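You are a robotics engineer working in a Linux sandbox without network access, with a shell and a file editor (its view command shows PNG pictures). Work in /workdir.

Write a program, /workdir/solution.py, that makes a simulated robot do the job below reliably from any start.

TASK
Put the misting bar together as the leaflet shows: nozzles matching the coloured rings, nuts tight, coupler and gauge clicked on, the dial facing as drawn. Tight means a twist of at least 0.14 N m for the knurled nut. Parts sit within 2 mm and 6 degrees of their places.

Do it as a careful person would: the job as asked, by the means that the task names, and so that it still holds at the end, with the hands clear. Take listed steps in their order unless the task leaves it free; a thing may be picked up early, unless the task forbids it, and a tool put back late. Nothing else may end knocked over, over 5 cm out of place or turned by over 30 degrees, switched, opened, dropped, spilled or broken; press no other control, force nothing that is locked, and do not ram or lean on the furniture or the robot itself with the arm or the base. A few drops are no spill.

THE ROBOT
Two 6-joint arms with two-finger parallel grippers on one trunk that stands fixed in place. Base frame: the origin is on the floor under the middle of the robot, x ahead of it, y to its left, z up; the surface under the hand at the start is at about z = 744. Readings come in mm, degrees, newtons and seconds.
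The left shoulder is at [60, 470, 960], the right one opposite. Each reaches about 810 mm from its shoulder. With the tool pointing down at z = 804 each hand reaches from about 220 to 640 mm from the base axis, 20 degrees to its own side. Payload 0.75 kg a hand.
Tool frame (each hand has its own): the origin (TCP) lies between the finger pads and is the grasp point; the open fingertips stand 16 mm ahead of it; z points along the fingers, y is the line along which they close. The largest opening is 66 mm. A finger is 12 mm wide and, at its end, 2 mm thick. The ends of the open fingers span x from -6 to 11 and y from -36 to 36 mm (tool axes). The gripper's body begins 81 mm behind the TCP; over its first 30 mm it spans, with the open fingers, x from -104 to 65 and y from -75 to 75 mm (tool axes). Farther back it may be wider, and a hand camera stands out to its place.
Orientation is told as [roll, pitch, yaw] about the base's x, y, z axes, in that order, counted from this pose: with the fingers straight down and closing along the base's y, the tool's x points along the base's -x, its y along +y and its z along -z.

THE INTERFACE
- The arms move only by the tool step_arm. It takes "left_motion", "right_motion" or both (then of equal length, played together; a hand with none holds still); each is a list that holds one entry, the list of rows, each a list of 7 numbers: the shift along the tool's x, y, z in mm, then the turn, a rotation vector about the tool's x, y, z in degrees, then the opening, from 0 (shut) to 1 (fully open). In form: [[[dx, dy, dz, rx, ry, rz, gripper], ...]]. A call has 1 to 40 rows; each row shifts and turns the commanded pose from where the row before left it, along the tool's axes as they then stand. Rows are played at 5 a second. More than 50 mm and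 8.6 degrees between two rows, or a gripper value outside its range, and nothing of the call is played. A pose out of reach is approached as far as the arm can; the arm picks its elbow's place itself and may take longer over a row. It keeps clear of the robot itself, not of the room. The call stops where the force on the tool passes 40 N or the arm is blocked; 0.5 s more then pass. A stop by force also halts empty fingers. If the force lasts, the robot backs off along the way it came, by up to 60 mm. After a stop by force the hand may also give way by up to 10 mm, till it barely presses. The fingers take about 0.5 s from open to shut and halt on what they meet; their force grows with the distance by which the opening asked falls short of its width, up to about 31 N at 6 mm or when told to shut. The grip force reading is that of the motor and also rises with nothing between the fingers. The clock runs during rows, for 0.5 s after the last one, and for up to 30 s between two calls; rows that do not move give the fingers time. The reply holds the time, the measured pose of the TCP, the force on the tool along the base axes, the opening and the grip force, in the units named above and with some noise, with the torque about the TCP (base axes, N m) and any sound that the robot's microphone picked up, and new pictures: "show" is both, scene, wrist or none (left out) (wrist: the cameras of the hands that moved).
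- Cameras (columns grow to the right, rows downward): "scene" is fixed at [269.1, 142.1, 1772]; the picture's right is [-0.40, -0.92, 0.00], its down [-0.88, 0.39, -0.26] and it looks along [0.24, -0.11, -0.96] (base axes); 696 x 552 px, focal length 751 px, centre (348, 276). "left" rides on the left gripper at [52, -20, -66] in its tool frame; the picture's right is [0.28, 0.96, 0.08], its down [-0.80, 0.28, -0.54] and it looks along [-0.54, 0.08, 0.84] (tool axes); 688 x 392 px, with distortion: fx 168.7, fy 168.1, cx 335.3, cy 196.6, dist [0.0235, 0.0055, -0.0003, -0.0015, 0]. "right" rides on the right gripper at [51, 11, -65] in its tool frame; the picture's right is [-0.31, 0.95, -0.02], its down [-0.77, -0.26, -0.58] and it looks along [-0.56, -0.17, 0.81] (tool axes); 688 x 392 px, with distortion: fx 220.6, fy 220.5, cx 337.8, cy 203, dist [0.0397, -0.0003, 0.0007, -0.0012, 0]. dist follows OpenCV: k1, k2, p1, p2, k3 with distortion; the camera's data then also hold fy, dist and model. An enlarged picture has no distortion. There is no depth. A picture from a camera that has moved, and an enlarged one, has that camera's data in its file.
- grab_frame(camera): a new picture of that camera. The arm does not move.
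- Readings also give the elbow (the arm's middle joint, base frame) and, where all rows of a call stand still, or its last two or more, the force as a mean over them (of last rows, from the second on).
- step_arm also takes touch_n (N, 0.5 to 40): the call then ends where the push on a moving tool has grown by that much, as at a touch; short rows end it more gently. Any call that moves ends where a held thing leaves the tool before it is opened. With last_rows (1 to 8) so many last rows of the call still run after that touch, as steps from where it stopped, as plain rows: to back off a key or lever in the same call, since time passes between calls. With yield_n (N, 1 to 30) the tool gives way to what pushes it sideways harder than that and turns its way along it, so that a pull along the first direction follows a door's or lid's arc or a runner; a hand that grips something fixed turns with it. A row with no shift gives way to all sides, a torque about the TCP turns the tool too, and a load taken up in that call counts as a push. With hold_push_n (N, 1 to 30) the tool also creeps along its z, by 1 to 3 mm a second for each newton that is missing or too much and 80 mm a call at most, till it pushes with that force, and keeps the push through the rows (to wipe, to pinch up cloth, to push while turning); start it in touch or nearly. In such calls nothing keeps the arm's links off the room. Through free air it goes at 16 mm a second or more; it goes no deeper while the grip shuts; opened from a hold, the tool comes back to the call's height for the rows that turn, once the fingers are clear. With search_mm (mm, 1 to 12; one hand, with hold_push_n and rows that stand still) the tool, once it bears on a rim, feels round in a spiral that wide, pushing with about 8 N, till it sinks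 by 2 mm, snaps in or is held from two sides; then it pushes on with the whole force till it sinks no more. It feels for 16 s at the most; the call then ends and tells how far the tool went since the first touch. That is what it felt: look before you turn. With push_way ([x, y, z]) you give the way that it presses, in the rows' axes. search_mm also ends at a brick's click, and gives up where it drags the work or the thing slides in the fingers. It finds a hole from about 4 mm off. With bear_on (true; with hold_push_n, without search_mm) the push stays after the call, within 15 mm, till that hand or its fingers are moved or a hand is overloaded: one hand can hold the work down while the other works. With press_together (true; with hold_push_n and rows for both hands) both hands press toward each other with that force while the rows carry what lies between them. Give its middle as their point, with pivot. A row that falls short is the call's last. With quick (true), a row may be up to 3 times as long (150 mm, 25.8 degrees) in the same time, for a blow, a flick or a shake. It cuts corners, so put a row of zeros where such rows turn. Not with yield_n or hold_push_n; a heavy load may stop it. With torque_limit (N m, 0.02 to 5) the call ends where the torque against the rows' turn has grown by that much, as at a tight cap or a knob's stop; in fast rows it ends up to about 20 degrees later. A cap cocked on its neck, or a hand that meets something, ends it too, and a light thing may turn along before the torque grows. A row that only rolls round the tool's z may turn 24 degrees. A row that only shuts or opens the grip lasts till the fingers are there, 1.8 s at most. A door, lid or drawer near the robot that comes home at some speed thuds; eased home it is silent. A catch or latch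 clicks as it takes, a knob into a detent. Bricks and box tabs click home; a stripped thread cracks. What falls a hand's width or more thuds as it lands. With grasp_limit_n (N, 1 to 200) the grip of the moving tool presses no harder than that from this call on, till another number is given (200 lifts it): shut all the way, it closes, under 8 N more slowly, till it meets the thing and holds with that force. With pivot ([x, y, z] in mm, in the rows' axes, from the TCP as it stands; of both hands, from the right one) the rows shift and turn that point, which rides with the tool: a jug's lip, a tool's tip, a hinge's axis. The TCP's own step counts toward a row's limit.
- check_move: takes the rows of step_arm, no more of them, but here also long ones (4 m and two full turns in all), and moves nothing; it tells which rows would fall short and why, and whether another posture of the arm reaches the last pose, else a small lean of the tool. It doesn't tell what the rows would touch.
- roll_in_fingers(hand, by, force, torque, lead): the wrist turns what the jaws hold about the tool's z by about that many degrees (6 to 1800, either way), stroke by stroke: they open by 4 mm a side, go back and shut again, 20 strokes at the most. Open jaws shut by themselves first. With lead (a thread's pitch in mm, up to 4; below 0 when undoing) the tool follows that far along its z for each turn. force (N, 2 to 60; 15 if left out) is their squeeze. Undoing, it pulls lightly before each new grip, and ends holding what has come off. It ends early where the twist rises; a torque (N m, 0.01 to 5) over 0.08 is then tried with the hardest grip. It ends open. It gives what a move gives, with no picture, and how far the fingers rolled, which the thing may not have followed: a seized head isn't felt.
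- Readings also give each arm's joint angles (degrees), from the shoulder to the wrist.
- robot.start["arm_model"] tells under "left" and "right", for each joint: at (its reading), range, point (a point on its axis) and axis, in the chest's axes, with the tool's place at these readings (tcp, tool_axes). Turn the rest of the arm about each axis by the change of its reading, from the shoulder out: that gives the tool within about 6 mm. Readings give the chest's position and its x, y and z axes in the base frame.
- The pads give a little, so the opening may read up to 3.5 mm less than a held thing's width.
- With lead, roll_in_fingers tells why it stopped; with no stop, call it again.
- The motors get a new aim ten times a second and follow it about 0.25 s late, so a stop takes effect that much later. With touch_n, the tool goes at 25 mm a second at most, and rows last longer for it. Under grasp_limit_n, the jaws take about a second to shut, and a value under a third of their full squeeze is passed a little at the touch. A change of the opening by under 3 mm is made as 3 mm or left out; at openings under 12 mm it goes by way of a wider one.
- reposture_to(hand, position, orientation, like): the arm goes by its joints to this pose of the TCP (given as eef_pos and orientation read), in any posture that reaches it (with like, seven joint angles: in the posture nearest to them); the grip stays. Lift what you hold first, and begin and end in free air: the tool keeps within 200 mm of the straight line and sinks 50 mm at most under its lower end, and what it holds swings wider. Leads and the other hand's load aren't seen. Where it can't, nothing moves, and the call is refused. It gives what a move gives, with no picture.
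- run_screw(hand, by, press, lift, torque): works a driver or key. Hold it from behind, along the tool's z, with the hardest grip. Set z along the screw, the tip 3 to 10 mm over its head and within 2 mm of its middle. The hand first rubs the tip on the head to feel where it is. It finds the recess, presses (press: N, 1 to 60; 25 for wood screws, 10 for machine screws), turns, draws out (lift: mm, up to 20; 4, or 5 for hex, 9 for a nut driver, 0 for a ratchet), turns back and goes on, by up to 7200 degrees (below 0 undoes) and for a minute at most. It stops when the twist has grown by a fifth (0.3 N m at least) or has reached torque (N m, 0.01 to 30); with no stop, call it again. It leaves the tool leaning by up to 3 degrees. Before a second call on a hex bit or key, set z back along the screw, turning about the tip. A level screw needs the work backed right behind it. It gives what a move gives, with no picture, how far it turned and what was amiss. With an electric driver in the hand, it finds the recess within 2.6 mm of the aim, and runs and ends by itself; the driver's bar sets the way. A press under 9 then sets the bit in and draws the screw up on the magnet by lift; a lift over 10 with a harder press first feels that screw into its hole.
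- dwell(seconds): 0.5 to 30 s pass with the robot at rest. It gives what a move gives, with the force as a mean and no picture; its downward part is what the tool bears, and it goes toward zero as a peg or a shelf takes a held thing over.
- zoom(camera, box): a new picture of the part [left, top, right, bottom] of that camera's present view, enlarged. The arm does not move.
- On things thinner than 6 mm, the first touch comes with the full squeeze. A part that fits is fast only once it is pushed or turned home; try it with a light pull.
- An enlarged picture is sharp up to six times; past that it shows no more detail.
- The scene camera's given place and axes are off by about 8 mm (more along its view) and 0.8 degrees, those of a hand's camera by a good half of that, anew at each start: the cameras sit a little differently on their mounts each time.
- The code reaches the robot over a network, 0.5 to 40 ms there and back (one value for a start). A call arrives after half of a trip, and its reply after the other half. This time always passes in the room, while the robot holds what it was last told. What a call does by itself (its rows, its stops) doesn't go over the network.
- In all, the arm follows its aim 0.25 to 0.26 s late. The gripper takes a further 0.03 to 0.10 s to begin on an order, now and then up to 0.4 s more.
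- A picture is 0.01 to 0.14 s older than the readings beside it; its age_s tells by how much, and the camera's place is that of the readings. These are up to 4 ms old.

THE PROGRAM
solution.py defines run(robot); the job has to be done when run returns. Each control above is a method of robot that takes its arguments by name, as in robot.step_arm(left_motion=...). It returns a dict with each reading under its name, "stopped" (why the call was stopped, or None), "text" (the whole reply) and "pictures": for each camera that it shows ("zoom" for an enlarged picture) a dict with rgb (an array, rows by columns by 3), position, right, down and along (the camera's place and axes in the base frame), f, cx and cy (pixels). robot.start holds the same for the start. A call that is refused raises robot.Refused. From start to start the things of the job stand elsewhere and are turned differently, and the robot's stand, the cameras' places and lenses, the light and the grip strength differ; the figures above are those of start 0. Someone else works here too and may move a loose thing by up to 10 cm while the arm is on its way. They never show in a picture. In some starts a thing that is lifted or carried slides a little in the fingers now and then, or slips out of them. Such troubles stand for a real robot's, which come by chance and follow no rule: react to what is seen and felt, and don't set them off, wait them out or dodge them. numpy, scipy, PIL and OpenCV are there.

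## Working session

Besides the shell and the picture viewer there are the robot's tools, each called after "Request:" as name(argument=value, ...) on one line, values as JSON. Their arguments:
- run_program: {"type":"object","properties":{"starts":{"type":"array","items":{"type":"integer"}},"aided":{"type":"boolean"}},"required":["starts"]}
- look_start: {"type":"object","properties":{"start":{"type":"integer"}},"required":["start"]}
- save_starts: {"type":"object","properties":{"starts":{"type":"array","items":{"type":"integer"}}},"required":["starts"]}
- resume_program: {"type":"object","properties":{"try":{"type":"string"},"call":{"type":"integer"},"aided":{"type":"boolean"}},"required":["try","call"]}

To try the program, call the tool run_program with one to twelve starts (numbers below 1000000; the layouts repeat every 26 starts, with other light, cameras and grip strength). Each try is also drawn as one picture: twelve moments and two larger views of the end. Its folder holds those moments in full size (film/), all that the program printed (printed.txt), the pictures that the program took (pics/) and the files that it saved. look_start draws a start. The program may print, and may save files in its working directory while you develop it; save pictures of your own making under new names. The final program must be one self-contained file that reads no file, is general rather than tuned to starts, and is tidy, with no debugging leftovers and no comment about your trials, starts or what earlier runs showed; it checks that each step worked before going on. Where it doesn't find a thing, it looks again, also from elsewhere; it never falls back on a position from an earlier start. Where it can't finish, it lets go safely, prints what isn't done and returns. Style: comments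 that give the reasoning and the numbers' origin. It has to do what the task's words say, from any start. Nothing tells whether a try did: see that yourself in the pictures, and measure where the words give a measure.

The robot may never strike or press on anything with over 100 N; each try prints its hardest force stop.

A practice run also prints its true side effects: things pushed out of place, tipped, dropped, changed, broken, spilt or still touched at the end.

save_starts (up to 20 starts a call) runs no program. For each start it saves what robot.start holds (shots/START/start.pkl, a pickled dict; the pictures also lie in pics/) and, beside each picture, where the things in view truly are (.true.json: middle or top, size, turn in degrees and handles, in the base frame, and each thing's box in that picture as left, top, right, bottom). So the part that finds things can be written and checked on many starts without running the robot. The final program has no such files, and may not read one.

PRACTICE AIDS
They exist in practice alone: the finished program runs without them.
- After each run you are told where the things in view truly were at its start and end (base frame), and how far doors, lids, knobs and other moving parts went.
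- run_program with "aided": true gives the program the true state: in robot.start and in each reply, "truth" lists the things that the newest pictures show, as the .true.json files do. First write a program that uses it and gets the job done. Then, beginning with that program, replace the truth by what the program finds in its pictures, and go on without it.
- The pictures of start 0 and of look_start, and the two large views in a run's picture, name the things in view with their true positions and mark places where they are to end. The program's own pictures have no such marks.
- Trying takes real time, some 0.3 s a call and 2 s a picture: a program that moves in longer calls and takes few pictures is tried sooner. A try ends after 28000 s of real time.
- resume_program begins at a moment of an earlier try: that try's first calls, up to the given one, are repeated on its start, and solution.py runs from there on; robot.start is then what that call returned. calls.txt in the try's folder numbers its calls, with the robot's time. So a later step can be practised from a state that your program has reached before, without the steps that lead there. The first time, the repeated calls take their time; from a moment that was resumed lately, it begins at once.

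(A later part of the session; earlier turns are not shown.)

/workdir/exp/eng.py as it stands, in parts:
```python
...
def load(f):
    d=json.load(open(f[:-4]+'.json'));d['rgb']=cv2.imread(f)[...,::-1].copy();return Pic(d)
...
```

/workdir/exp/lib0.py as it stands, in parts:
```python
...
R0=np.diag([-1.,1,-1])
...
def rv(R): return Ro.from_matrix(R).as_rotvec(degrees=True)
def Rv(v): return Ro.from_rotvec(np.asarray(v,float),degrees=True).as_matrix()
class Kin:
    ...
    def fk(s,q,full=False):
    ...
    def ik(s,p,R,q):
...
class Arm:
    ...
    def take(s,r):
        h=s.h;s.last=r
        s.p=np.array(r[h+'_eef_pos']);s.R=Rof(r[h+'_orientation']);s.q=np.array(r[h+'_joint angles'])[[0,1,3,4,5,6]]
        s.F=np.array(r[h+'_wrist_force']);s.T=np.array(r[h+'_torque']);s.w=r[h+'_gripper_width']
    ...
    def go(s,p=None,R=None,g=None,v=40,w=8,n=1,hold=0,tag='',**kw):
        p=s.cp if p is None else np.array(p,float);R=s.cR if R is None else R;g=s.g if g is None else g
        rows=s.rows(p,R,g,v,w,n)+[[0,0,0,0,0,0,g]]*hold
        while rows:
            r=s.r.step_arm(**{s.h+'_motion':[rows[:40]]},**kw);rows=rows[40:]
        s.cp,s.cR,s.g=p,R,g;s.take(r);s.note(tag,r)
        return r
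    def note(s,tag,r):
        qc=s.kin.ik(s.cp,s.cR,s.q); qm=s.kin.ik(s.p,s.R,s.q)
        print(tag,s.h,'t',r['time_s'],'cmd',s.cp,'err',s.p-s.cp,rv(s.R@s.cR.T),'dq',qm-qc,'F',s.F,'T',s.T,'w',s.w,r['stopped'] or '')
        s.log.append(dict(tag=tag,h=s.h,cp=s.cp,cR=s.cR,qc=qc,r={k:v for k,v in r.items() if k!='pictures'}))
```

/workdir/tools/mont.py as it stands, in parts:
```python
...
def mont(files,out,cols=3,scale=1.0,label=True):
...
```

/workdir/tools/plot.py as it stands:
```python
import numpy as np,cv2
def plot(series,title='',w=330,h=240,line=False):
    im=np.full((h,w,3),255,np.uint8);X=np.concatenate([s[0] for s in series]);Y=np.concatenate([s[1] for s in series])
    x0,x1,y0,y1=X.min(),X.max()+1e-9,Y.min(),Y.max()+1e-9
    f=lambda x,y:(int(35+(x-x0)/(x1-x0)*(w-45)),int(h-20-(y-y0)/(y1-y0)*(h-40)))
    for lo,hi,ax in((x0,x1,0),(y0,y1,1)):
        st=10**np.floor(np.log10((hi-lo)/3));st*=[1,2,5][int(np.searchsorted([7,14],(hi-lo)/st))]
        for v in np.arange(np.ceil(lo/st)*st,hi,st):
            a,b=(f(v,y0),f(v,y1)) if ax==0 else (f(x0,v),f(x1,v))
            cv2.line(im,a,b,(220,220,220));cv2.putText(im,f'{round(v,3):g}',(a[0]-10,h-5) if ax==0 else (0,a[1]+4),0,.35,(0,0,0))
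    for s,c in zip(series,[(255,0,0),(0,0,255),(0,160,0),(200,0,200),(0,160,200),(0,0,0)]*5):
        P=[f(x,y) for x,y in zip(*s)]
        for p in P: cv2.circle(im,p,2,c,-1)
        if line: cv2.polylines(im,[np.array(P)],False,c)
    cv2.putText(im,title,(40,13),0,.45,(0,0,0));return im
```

View /workdir/v/a.png

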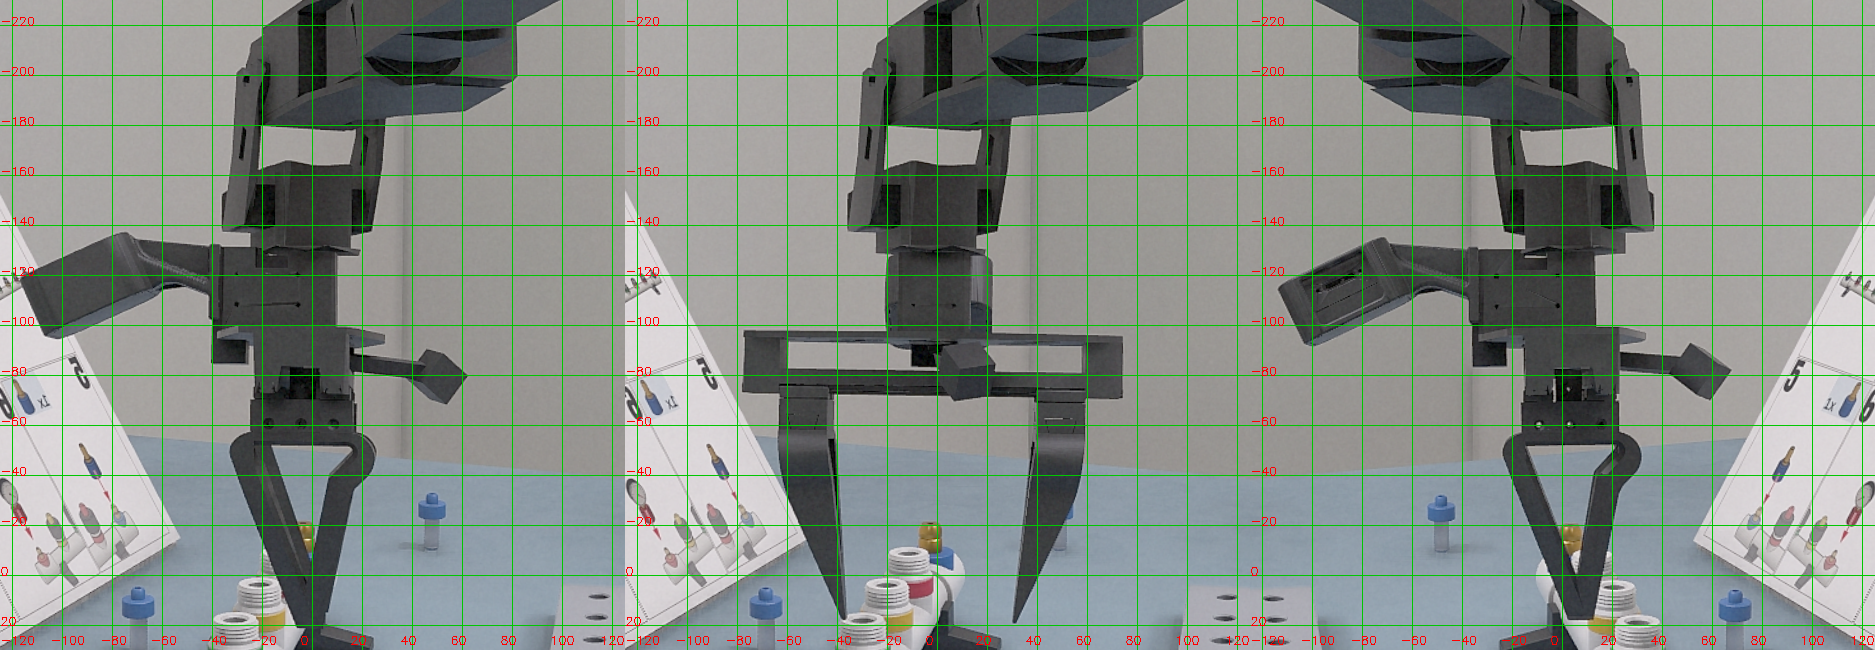

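View /workdir/v/b.png

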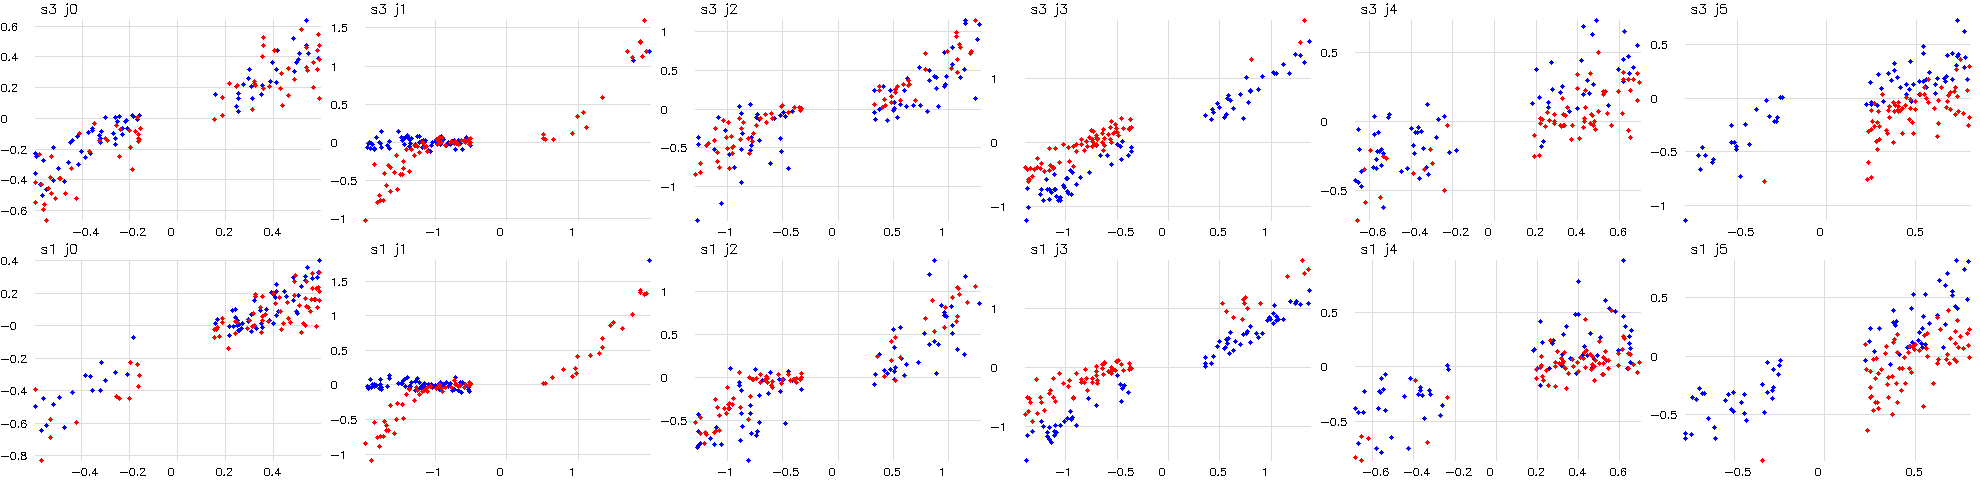

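```bash
cd /workdir
rm -f v/b.png; python3 - <<'E'
import sys,pickle,numpy as np;sys.path.insert(0,'tools');sys.path.insert(0,'exp')
from plot import plot;from mont import mont
from lib0 import *
ims=[]
for s in(1,):
    st=pickle.load(open(f'shots/{s}/start.pkl','rb'));K=Kin(st,'right')
    S=pickle.load(open(f'runs/009_start{s}/steps.pkl','rb'));U=np.array([x[0] for x in S]);D=np.array([x[1] for x in S]);tau=[]
    for i,x in enumerate(S):
        q=K.ik(np.array([450,-100,880] if i<70 else [350,-350,880]),R0,K.at);p,R,P,A=K.fk(q,True)
        tau.append(np.cross(A,p-P)@x[2]/1000+A@x[3])
    tau=np.array(tau);E=U-D
    for j in range(6): ims.append(plot([(E[:70,j],tau[:70,j]),(E[70:,j],tau[70:,j])],f's{s} j{j} tau vs cmd-q'))
    for j in range(6): ims.append(plot([(np.arange(140),E[:,j])],f's{s} j{j} cmd-q vs t'))
    for j in range(6): ims.append(plot([(D[:70,j],tau[:70,j]),(D[70:,j],tau[70:,j])],f's{s} j{j} tau vs moved'))
mont(ims,'v/b.png',6)
E
```

```text
(no output)
```

View /workdir/v/b.png

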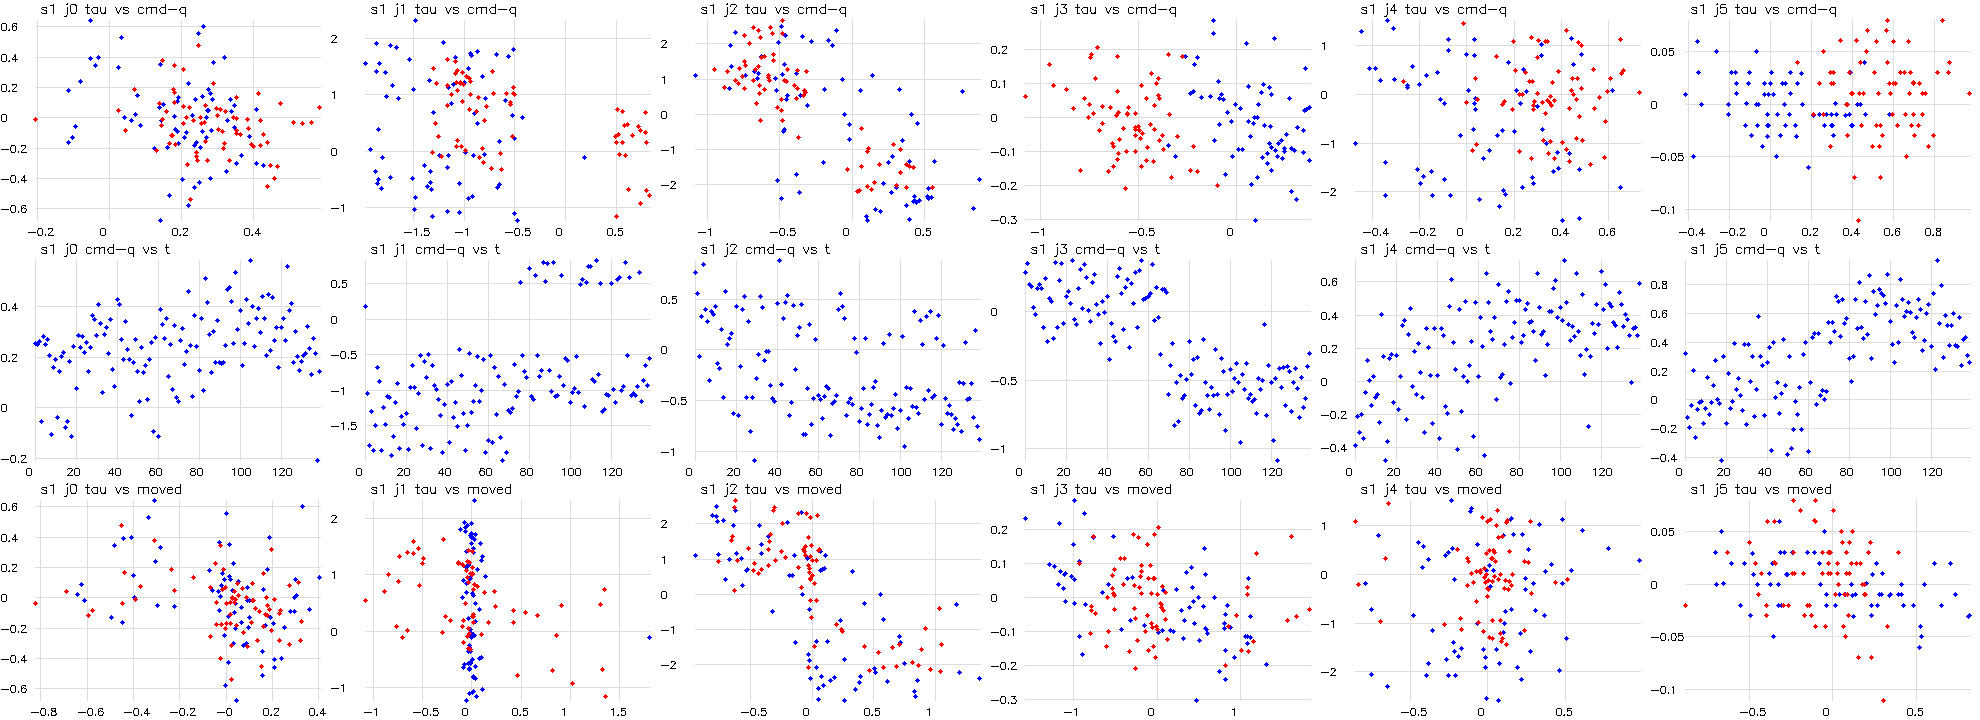

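```bash
cd /workdir; cat >> exp/lib0.py <<'E'
def proj(p,X):
    d=np.asarray(X,float)-p['position']; z=d@p['along']
    return np.array([p['cx']+p['f']*(d@p['right'])/z,p['cy']+p['f']*(d@p['down'])/z])
def play(a,qs,rnd=6,**kw):
    rows=[]
    for q in qs:
        p,R=a.kin.fk(q);x=np.r_[a.cR.T@(p-a.cp),rv(a.cR.T@R)].round(rnd);rows.append([float(v) for v in x]+[a.g]);a.cp,a.cR=a.cp+a.cR@x[:3],a.cR@Rv(x[3:])
    r=a.r.step_arm(**{a.h+'_motion':[rows]},**kw);a.take(r)
    a.qm=a.kin.ik(a.p,a.R,a.q);a.qc=a.kin.ik(a.cp,a.cR,a.q);return r
E
sed -i "s/^        print(tag,s.h,'t'/        if tag: print(tag,s.h,'t'/" exp/lib0.py
cat exp/lib0.py > solution.py; cat >> solution.py <<'E'
def run(robot):
    log=[];a=Arm(robot,'right',log)
    a.go([430,-130,880],R0,g=1)
    for row in ([0,0,0,0,0,.04,1],[0,0,0,0,0,.06,1],[0,0,0,0,0,.014,1],[0,.04,0,0,0,0,1],[0,.06,0,0,0,0,1]):
        o=[]
        for k in range(5):
            r=robot.step_arm(right_motion=[[row]*40]);o.append(r['right_orientation'][2] if row[5] else r['right_eef_pos'][1])
            a.cp=a.cp+a.cR@np.array(row[:3])*40;a.cR=a.cR@Rv(np.array(row[3:6])*40)
        print(row,o)
    a.go([430,-130,880],R0,tag='x')
    q0=a.kin.ik(a.cp,a.cR,a.q);out=[]
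    for j,A in enumerate([.8,3,1.5,1.5,1,1]):
        o=[]
        for x in np.r_[np.linspace(0,1,10),np.linspace(1,-1,20),np.linspace(-1,1,20),0]:
            r=play(a,[q0+np.eye(6)[j]*A*x]);o.append(np.r_[a.qc-q0,a.qm-q0,a.q-q0,a.F,a.T])
        out.append(o)
    pickle.dump(np.array(out),open('ramps.pkl','wb'))
E
```

```text
(no output)
```

Request:
run_program(starts=[1])

```text
start 1: the program ran to its end; ended at 442 s after 333 calls; force stops 0; side effects: none; picture: runs/010_start1/film.png
truly, at the start (base frame, mm): misting bar middle [521.0, 30.0, 779.0], turned -91.0 degrees; strainer middle [319.0, 237.0, 765.0], turned 176.0 degrees; red nozzle middle [607.0, 95.0, 756.0], turned 19.0 degrees; strainer middle [409.0, -73.0, 765.0], turned 21.0 degrees; yellow nozzle middle [297.0, 113.0, 756.0], turned -135.0 degrees; strainer middle [621.0, 193.0, 765.0], turned -19.0 degrees; green nozzle middle [412.0, -332.0, 756.0], turned 21.0 degrees; strainer middle [589.0, -112.0, 765.0], turned 92.0 degrees; green nozzle middle [397.0, 3.0, 756.0], turned 47.0 degrees; strainer middle [516.0, 334.0, 765.0], turned 86.0 degrees; yellow nozzle middle [374.0, -148.0, 756.0], turned 151.0 degrees; knurled nut middle [574.0, 346.0, 757.0], turned 176.0 degrees; knurled nut middle [608.0, -149.0, 757.0], turned 157.0 degrees; knurled nut middle [330.0, -141.0, 757.0], turned 108.0 degrees; knurled nut middle [629.0, -193.0, 757.0], turned 33.0 degrees; knurled nut middle [337.0, 17.0, 757.0], turned -113.0 degrees
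truly, at the end (base frame, mm): misting bar middle [521.0, 30.0, 779.0], turned -91.0 degrees; strainer middle [319.0, 237.0, 765.0], turned 176.0 degrees; red nozzle middle [607.0, 95.0, 756.0], turned 19.0 degrees; strainer middle [409.0, -73.0, 765.0], turned 21.0 degrees; yellow nozzle middle [297.0, 113.0, 756.0], turned -135.0 degrees; strainer middle [621.0, 193.0, 765.0], turned -19.0 degrees; green nozzle middle [412.0, -332.0, 756.0], turned 21.0 degrees; strainer middle [589.0, -112.0, 765.0], turned 92.0 degrees; green nozzle middle [397.0, 3.0, 756.0], turned 47.0 degrees; strainer middle [516.0, 334.0, 765.0], turned 86.0 degrees; yellow nozzle middle [374.0, -148.0, 756.0], turned 151.0 degrees; knurled nut middle [574.0, 346.0, 757.0], turned 176.0 degrees; knurled nut middle [608.0, -149.0, 757.0], turned 157.0 degrees; knurled nut middle [330.0, -141.0, 757.0], turned 108.0 degrees; knurled nut middle [629.0, -193.0, 757.0], turned 33.0 degrees; knurled nut middle [337.0, 17.0, 757.0], turned -113.0 degrees
[0, 0, 0, 0, 0, 0.04, 1] [-1.8, -3.0, -4.6, -6.3, -8.2]
[0, 0, 0, 0, 0, 0.06, 1] [-10.1, -12.4, -15.1, -17.6, -19.6]
[0, 0, 0, 0, 0, 0.014, 1] [-20.0, -20.4, -21.1, -21.3, -21.7]
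[0, 0.04, 0, 0, 0, 0, 1] [-129.0, -129.1, -129.1, -129.1, -129.1]
[0, 0.06, 0, 0, 0, 0, 1] [-128.1, -124.3, -120.5, -117.0, -112.7]
x right t 216.1 cmd [ 430. -130.  880.] err [ -1.8   0.5 -14.1] [-1.11  0.99  0.61] dq [ 0.24  1.81 -0.36 -0.15  0.03 -0.32] F [ 7.9  7.3 -0.8] T [-0.07  0.15 -0.04] w 66.1
```

```bash
cd /workdir; rm -f v/b.png; python3 - <<'E'
import sys,pickle,glob,numpy as np;sys.path.insert(0,'tools');sys.path.insert(0,'exp')
from plot import plot;from mont import mont
O=pickle.load(open(sorted(glob.glob('runs/*/ramps.pkl'))[-1],'rb'));ims=[]
for j in range(6): ims.append(plot([(O[j,:,j],O[j,:,6+j])],f'j{j} q vs cmd',line=True))
for j in range(6): ims.append(plot([(np.arange(51),O[j,:,6+k]-O[j,0,6+k]) for k in range(6) if k!=j],f'others while j{j}',line=True))
mont(ims,'v/b.png',6)
E
```

```text
(no output)
```

View /workdir/v/b.png

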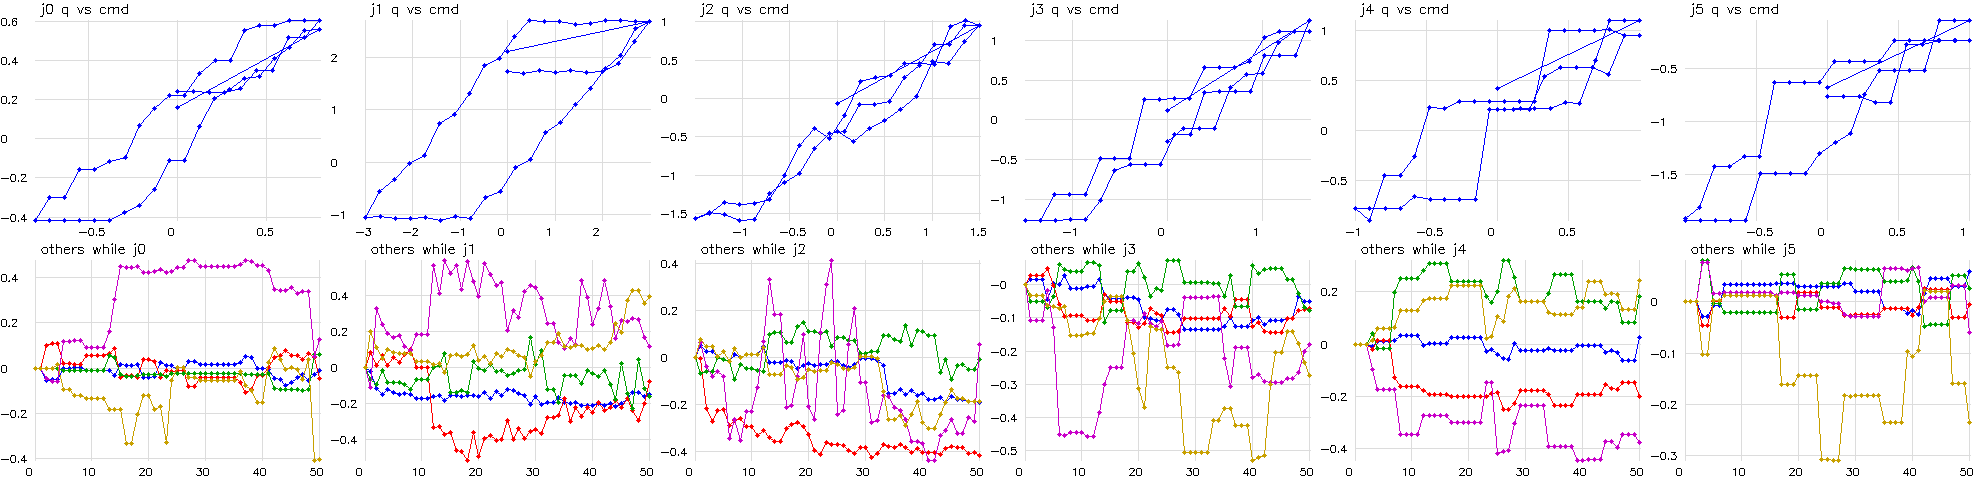

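```bash
cd /workdir
python3 - <<'E'
s=open('exp/lib0.py').read()
s=s.replace("x=np.r_[a.cR.T@(p-a.cp),rv(a.cR.T@R)].round(rnd)","x=np.r_[(a.cR.T@(p-a.cp)).round(1),rv(a.cR.T@R).round(2)]")
s+='''
def goq(a,P,R):
    q0=a.kin.ik(a.cp,a.cR,a.q);q=a.kin.ik(np.array(P,float),R,a.q);n=int(np.abs(q-q0).max()/2.5)+1
    qs=list(np.linspace(q0,q,n+1)[1:])
    while qs: play(a,qs[:40]);qs=qs[40:]
    return q
'''
open('exp/lib0.py','w').write(s)
E
cat exp/lib0.py > solution.py; cat >> solution.py <<'E'
def run(robot):
    log=[];a=Arm(robot,'right',log)
    q0=goq(a,[430,-130,880],R0);out=[]
    for mode in (0,1):
      for j,A in enumerate([.8,3,1.5,1.5,1,1]):
        o=[];last=-.1
        for x in np.r_[np.linspace(0,1,10),np.linspace(1,-1,20)[1:],np.linspace(-1,1,20)[1:],0]:
            q=q0+np.eye(6)[j]*A*x;sg=np.sign(x-last);last=x
            kick=(np.eye(6)[1]*.4 if j!=1 else np.eye(6)[5]) if mode==0 else -sg*np.eye(6)[j]*[.25,.6,.4,.5,.5,.5][j]
            r=play(a,[q+kick,q]);o.append(np.r_[a.qc-q0,a.qm-q0,a.q-q0,a.F,a.T])
        out.append(o)
    pickle.dump(np.array(out),open('ramps.pkl','wb'))
E
```

```text
(no output)
```

Request:
run_program(starts=[1])

```text
start 1: the program ran to its end; ended at 557 s after 589 calls; force stops 0; side effects: none; picture: runs/011_start1/film.png
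truly, at the start (base frame, mm): misting bar middle [521.0, 30.0, 779.0], turned -91.0 degrees; strainer middle [319.0, 237.0, 765.0], turned 176.0 degrees; red nozzle middle [607.0, 95.0, 756.0], turned 19.0 degrees; strainer middle [409.0, -73.0, 765.0], turned 21.0 degrees; yellow nozzle middle [297.0, 113.0, 756.0], turned -135.0 degrees; strainer middle [621.0, 193.0, 765.0], turned -19.0 degrees; green nozzle middle [412.0, -332.0, 756.0], turned 21.0 degrees; strainer middle [589.0, -112.0, 765.0], turned 92.0 degrees; green nozzle middle [397.0, 3.0, 756.0], turned 47.0 degrees; strainer middle [516.0, 334.0, 765.0], turned 86.0 degrees; yellow nozzle middle [374.0, -148.0, 756.0], turned 151.0 degrees; knurled nut middle [574.0, 346.0, 757.0], turned 176.0 degrees; knurled nut middle [608.0, -149.0, 757.0], turned 157.0 degrees; knurled nut middle [330.0, -141.0, 757.0], turned 108.0 degrees; knurled nut middle [629.0, -193.0, 757.0], turned 33.0 degrees; knurled nut middle [337.0, 17.0, 757.0], turned -113.0 degrees
truly, at the end (base frame, mm): misting bar middle [521.0, 30.0, 779.0], turned -91.0 degrees; strainer middle [319.0, 237.0, 765.0], turned 176.0 degrees; red nozzle middle [607.0, 95.0, 756.0], turned 19.0 degrees; strainer middle [409.0, -73.0, 765.0], turned 21.0 degrees; yellow nozzle middle [297.0, 113.0, 756.0], turned -135.0 degrees; strainer middle [621.0, 193.0, 765.0], turned -19.0 degrees; green nozzle middle [412.0, -332.0, 756.0], turned 21.0 degrees; strainer middle [589.0, -112.0, 765.0], turned 92.0 degrees; green nozzle middle [397.0, 3.0, 756.0], turned 47.0 degrees; strainer middle [516.0, 334.0, 765.0], turned 86.0 degrees; yellow nozzle middle [374.0, -148.0, 756.0], turned 151.0 degrees; knurled nut middle [574.0, 346.0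, 757.0], turned 176.0 degrees; knurled nut middle [608.0, -149.0, 757.0], turned 157.0 degrees; knurled nut middle [330.0, -141.0, 757.0], turned 108.0 degrees; knurled nut middle [629.0, -193.0, 757.0], turned 33.0 degrees; knurled nut middle [337.0, 17.0, 757.0], turned -113.0 degrees
```

```bash
cd /workdir; rm -f v/b.png; cat > exp/ramps.py <<'E'
import sys,pickle,glob,numpy as np;sys.path.insert(0,'tools');sys.path.insert(0,'exp')
from plot import plot;from mont import mont
OO=pickle.load(open(sorted(glob.glob('runs/*/ramps.pkl'))[-1],'rb'));ims=[]
for O in (OO[:6],OO[6:]):
  for j in range(6): ims.append(plot([(O[j,:,j],O[j,:,6+j]),(O[j,:,j],O[j,:,12+j])],f'j{j} q vs cmd',line=True))
  for j in range(6): ims.append(plot([(np.arange(len(O[j])),O[j,:,12+k]-O[j,0,12+k]) for k in range(6) if k!=j],f'others (raw) while j{j}',line=True))
mont(ims,'v/b.png',6)
E
python3 exp/ramps.py
```

```text
(no output)
```

View /workdir/v/b.png

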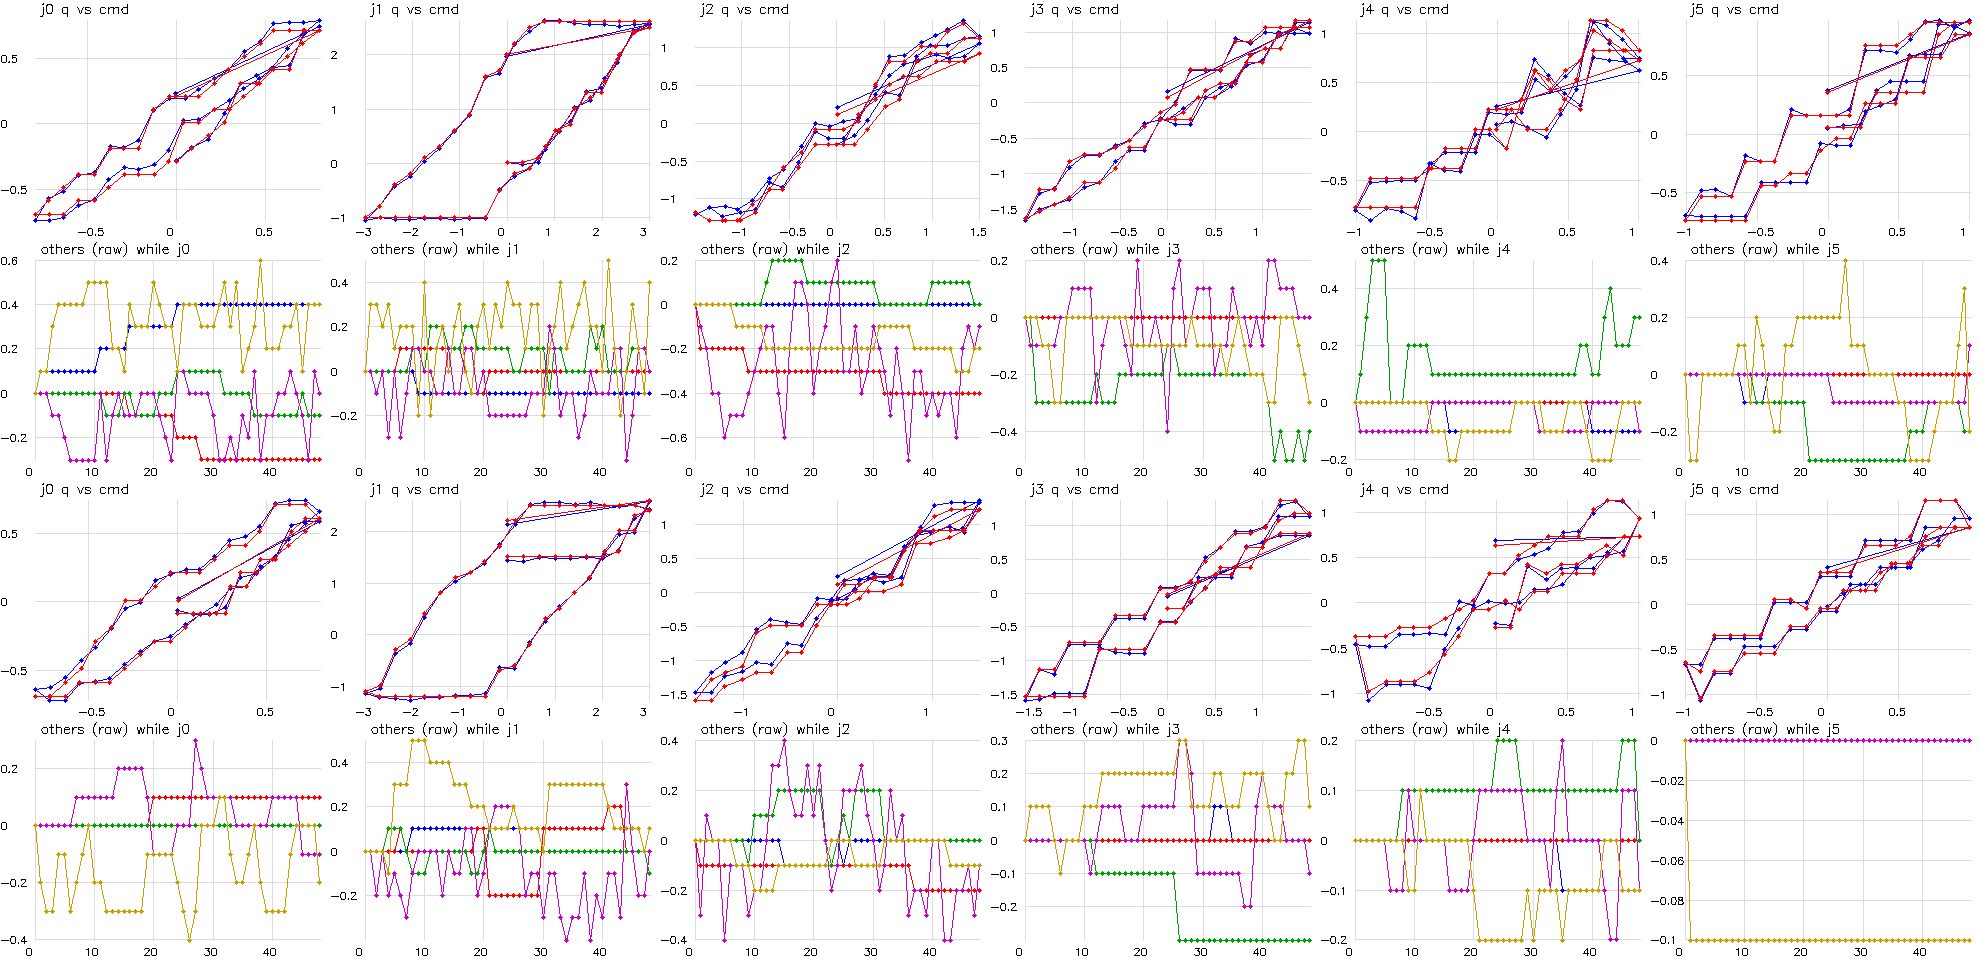

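```bash
cd /workdir
cat exp/lib0.py > solution.py; cat >> solution.py <<'E'
def shift(a,ps,**kw):
    rows=[]
    for p in ps:
        x=(a.cR.T@(p-a.cp)).round(1);rows.append([float(v) for v in x]+[0,0,0,a.g]);a.cp=a.cp+a.cR@x
    r=a.r.step_arm(**{a.h+'_motion':[rows]},**kw);a.take(r);return r
def run(robot):
    log=[];out=[]
    for h,P,tilt in (('right',[470,-80,860],0),('left',[400,230,860],0),('left',[500,30,900],20)):
        if len(out)<6: a=Arm(robot,h,log)
        P=np.array(P,float);d=P-[60,470 if h=='left' else -470,P[2]];d/=np.linalg.norm(d);t=np.cross([0,0,1],d);B=np.array([d,t,[0,0,1]])
        goq(a,P+[0,0,40],Rv(-t*tilt)@R0);shift(a,[P+[0,0,20],P])
        for j,A in enumerate([5,5,15]):
            o=[]
            for x in np.r_[np.linspace(0,1,10),np.linspace(1,-1,24)[1:],np.linspace(-1,1,24)[1:],0]:
                r=shift(a,[P-B[j]*A*x]);o.append(np.r_[B@(a.cp-P),B@(a.p-P),a.q,B@a.F])
            out.append(o)
        if h=='right': goq(a,[300,-400,1000],R0)
    pickle.dump(np.array(out),open('ramps.pkl','wb'))
E
```

```text
(no output)
```

Request:
run_program(starts=[27])

```text
start 27: the program ran to its end; ended at 387 s after 520 calls; force stops 0; side effects: none; picture: runs/012_start27/film.png
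truly, at the start (base frame, mm): misting bar middle [521.0, 30.0, 769.0], turned -91.0 degrees; strainer middle [319.0, 237.0, 756.0], turned 176.0 degrees; red nozzle middle [607.0, 95.0, 747.0], turned 19.0 degrees; strainer middle [409.0, -73.0, 756.0], turned 21.0 degrees; yellow nozzle middle [297.0, 113.0, 747.0], turned -135.0 degrees; strainer middle [621.0, 193.0, 756.0], turned -19.0 degrees; green nozzle middle [412.0, -332.0, 747.0], turned 21.0 degrees; strainer middle [589.0, -112.0, 756.0], turned 92.0 degrees; green nozzle middle [397.0, 3.0, 747.0], turned 47.0 degrees; strainer middle [516.0, 334.0, 756.0], turned 86.0 degrees; yellow nozzle middle [374.0, -148.0, 747.0], turned 151.0 degrees; knurled nut middle [574.0, 346.0, 748.0], turned 176.0 degrees; knurled nut middle [608.0, -149.0, 748.0], turned 157.0 degrees; knurled nut middle [330.0, -141.0, 748.0], turned 108.0 degrees; knurled nut middle [629.0, -193.0, 748.0], turned 33.0 degrees; knurled nut middle [337.0, 17.0, 748.0], turned -113.0 degrees
truly, at the end (base frame, mm): misting bar middle [521.0, 30.0, 769.0], turned -91.0 degrees; strainer middle [319.0, 237.0, 756.0], turned 176.0 degrees; red nozzle middle [607.0, 95.0, 747.0], turned 19.0 degrees; strainer middle [409.0, -73.0, 756.0], turned 21.0 degrees; yellow nozzle middle [297.0, 113.0, 747.0], turned -135.0 degrees; strainer middle [621.0, 193.0, 756.0], turned -19.0 degrees; green nozzle middle [412.0, -332.0, 747.0], turned 21.0 degrees; strainer middle [589.0, -112.0, 756.0], turned 92.0 degrees; green nozzle middle [397.0, 3.0, 747.0], turned 47.0 degrees; strainer middle [516.0, 334.0, 756.0], turned 86.0 degrees; yellow nozzle middle [374.0, -148.0, 747.0], turned 151.0 degrees; knurled nut middle [574.0, 346.0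, 748.0], turned 176.0 degrees; knurled nut middle [608.0, -149.0, 748.0], turned 157.0 degrees; knurled nut middle [330.0, -141.0, 748.0], turned 108.0 degrees; knurled nut middle [629.0, -193.0, 748.0], turned 33.0 degrees; knurled nut middle [337.0, 17.0, 748.0], turned -113.0 degrees
```

```bash
cd /workdir; rm -f v/b.png; cat > exp/ramps2.py <<'E'
import sys,pickle,glob,numpy as np;sys.path.insert(0,'tools');sys.path.insert(0,'exp')
from plot import plot;from mont import mont
O=pickle.load(open(sorted(glob.glob('runs/*/ramps.pkl'))[-1],'rb'));ims=[]
for i,o in enumerate(O): ims.append(plot([(o[:,i%3],o[:,3+k]) for k in range(3)],['radial','tang','vert'][i%3]+' cmd; blue r, red t, green z',line=True,w=520,h=330))
mont(ims,'v/b.png',3)
E
python3 exp/ramps2.py
```

```text
(no output)
```

View /workdir/v/b.png

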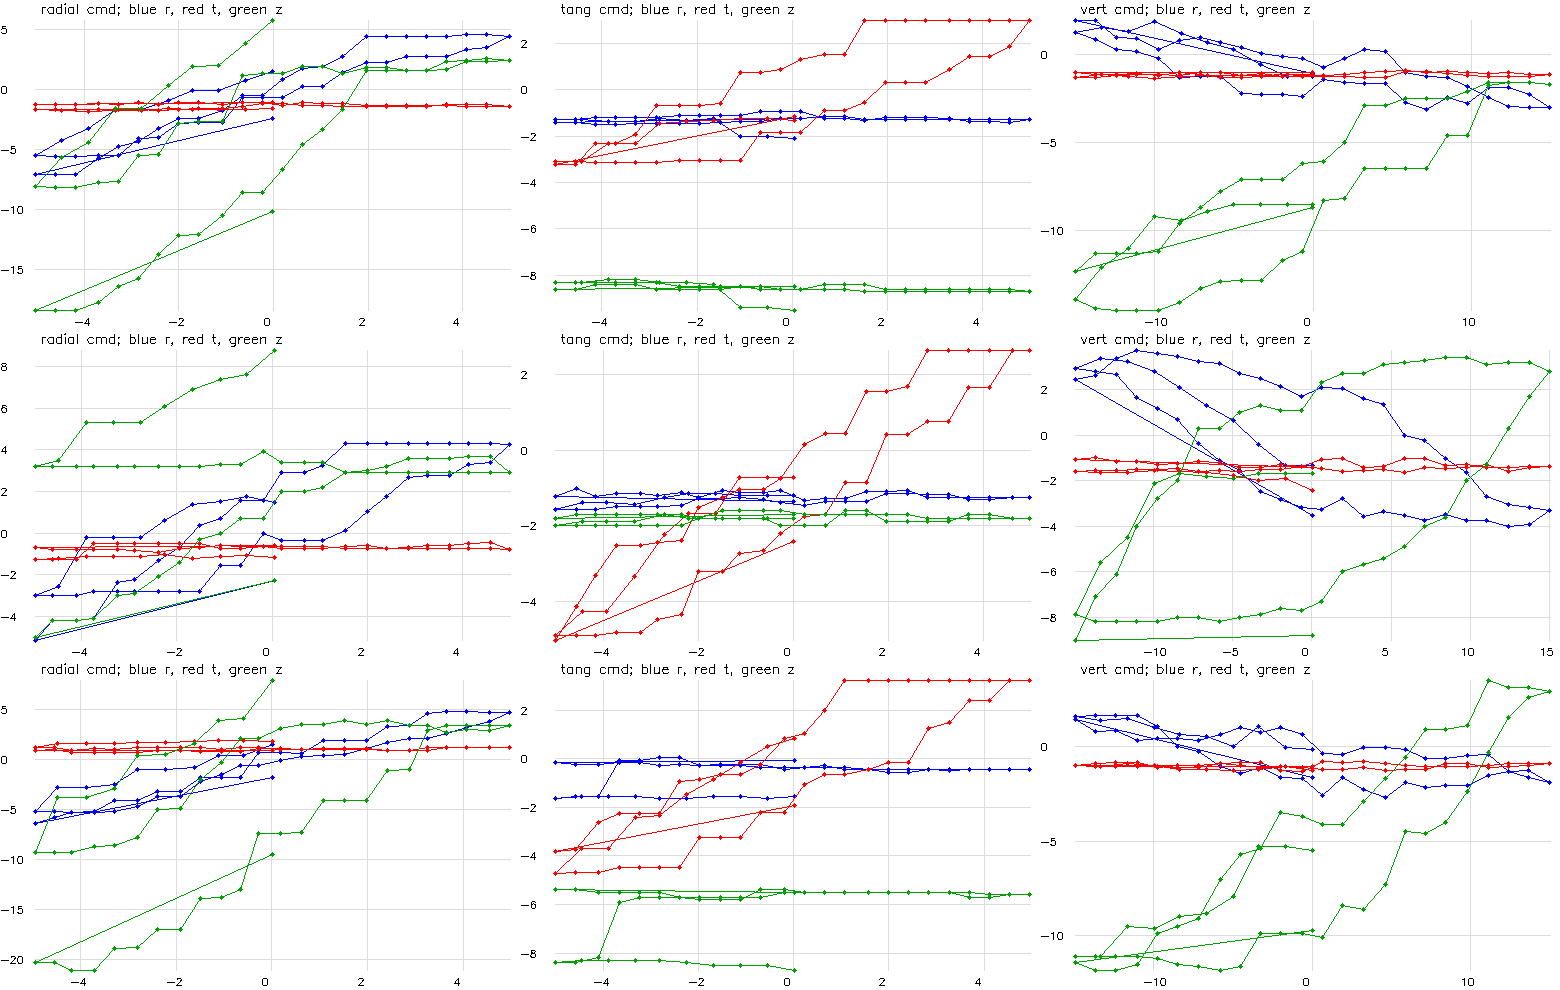

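```bash
cd /workdir; cat >> exp/lib0.py <<'E'
def poses(a,ps,**kw):
    rows=[]
    for p,R in ps:
        x=np.r_[(a.cR.T@(p-a.cp)).round(1),rv(a.cR.T@R).round(2)];rows.append([float(v) for v in x]+[a.g]);a.cp,a.cR=a.cp+a.cR@x[:3],a.cR@Rv(x[3:])
    r=a.r.step_arm(**{a.h+'_motion':[rows]},**kw);a.take(r);return r
E
cat exp/lib0.py > solution.py; cat >> solution.py <<'E'
def run(robot):
    log=[];out=[];h='left';a=Arm(robot,h,log)
    P=np.array([450,150,860.]);d=P-[60,470,P[2]];d/=np.linalg.norm(d);t=np.cross([0,0,1],d);B=np.array([d,t,[0,0,1]])
    goq(a,P+[0,0,40],R0);R=a.cR;poses(a,[(P+[0,0,20],R),(P,R)])
    for kp,kr,ex in ((0,0,0),(0,.7,0),(0,1.5,0),(0,3,0),(0,8,0),(0,3,1),(2.5,0,0),(5,0,0),(0,0,2)):
        o=[]
        for x in np.r_[np.linspace(0,1,5),np.linspace(1,-1,33)[1:],np.linspace(-1,1,33)[1:]]:
            p=P-t*4*x
            r=poses(a,[(p+[0,0,kp],R@Rv([0,0,kr])),(p,R)]+[(p,R)]*(ex==1),**(dict(touch_n=35) if ex==2 else {}));o.append(np.r_[B@(a.cp-P),B@(a.p-P),a.q,B@a.F])
        out.append(o)
    pickle.dump(np.array(out),open('ramps.pkl','wb'))
E
```

```text
(no output)
```

Request:
run_program(starts=[27])

```text
start 27: the program ran to its end; ended at 585 s after 623 calls; force stops 0; side effects: none; picture: runs/013_start27/film.png
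truly, at the start (base frame, mm): misting bar middle [521.0, 30.0, 769.0], turned -91.0 degrees; strainer middle [319.0, 237.0, 756.0], turned 176.0 degrees; red nozzle middle [607.0, 95.0, 747.0], turned 19.0 degrees; strainer middle [409.0, -73.0, 756.0], turned 21.0 degrees; yellow nozzle middle [297.0, 113.0, 747.0], turned -135.0 degrees; strainer middle [621.0, 193.0, 756.0], turned -19.0 degrees; green nozzle middle [412.0, -332.0, 747.0], turned 21.0 degrees; strainer middle [589.0, -112.0, 756.0], turned 92.0 degrees; green nozzle middle [397.0, 3.0, 747.0], turned 47.0 degrees; strainer middle [516.0, 334.0, 756.0], turned 86.0 degrees; yellow nozzle middle [374.0, -148.0, 747.0], turned 151.0 degrees; knurled nut middle [574.0, 346.0, 748.0], turned 176.0 degrees; knurled nut middle [608.0, -149.0, 748.0], turned 157.0 degrees; knurled nut middle [330.0, -141.0, 748.0], turned 108.0 degrees; knurled nut middle [629.0, -193.0, 748.0], turned 33.0 degrees; knurled nut middle [337.0, 17.0, 748.0], turned -113.0 degrees
truly, at the end (base frame, mm): misting bar middle [521.0, 30.0, 769.0], turned -91.0 degrees; strainer middle [319.0, 237.0, 756.0], turned 176.0 degrees; red nozzle middle [607.0, 95.0, 747.0], turned 19.0 degrees; strainer middle [409.0, -73.0, 756.0], turned 21.0 degrees; yellow nozzle middle [297.0, 113.0, 747.0], turned -135.0 degrees; strainer middle [621.0, 193.0, 756.0], turned -19.0 degrees; green nozzle middle [412.0, -332.0, 747.0], turned 21.0 degrees; strainer middle [589.0, -112.0, 756.0], turned 92.0 degrees; green nozzle middle [397.0, 3.0, 747.0], turned 47.0 degrees; strainer middle [516.0, 334.0, 756.0], turned 86.0 degrees; yellow nozzle middle [374.0, -148.0, 747.0], turned 151.0 degrees; knurled nut middle [574.0, 346.0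, 748.0], turned 176.0 degrees; knurled nut middle [608.0, -149.0, 748.0], turned 157.0 degrees; knurled nut middle [330.0, -141.0, 748.0], turned 108.0 degrees; knurled nut middle [629.0, -193.0, 748.0], turned 33.0 degrees; knurled nut middle [337.0, 17.0, 748.0], turned -113.0 degrees
```

```bash
cd /workdir; rm -f v/b.png; cat > exp/ramps2.py <<'E'
import sys,pickle,glob,numpy as np;sys.path.insert(0,'tools');sys.path.insert(0,'exp')
from plot import plot;from mont import mont
O=pickle.load(open(sorted(glob.glob('runs/*/ramps.pkl'))[-1],'rb'));ims=[]
for n,o in zip('none,roll.7,roll1.5,roll3,roll8,roll3+hold,z2.5,z5,touch'.split(','),O): ims.append(plot([(o[:,1],o[:,3+k]) for k in range(2)],n,line=True,w=480,h=280))
mont(ims,'v/b.png',3)
E
python3 exp/ramps2.py
```

```text
(no output)
```

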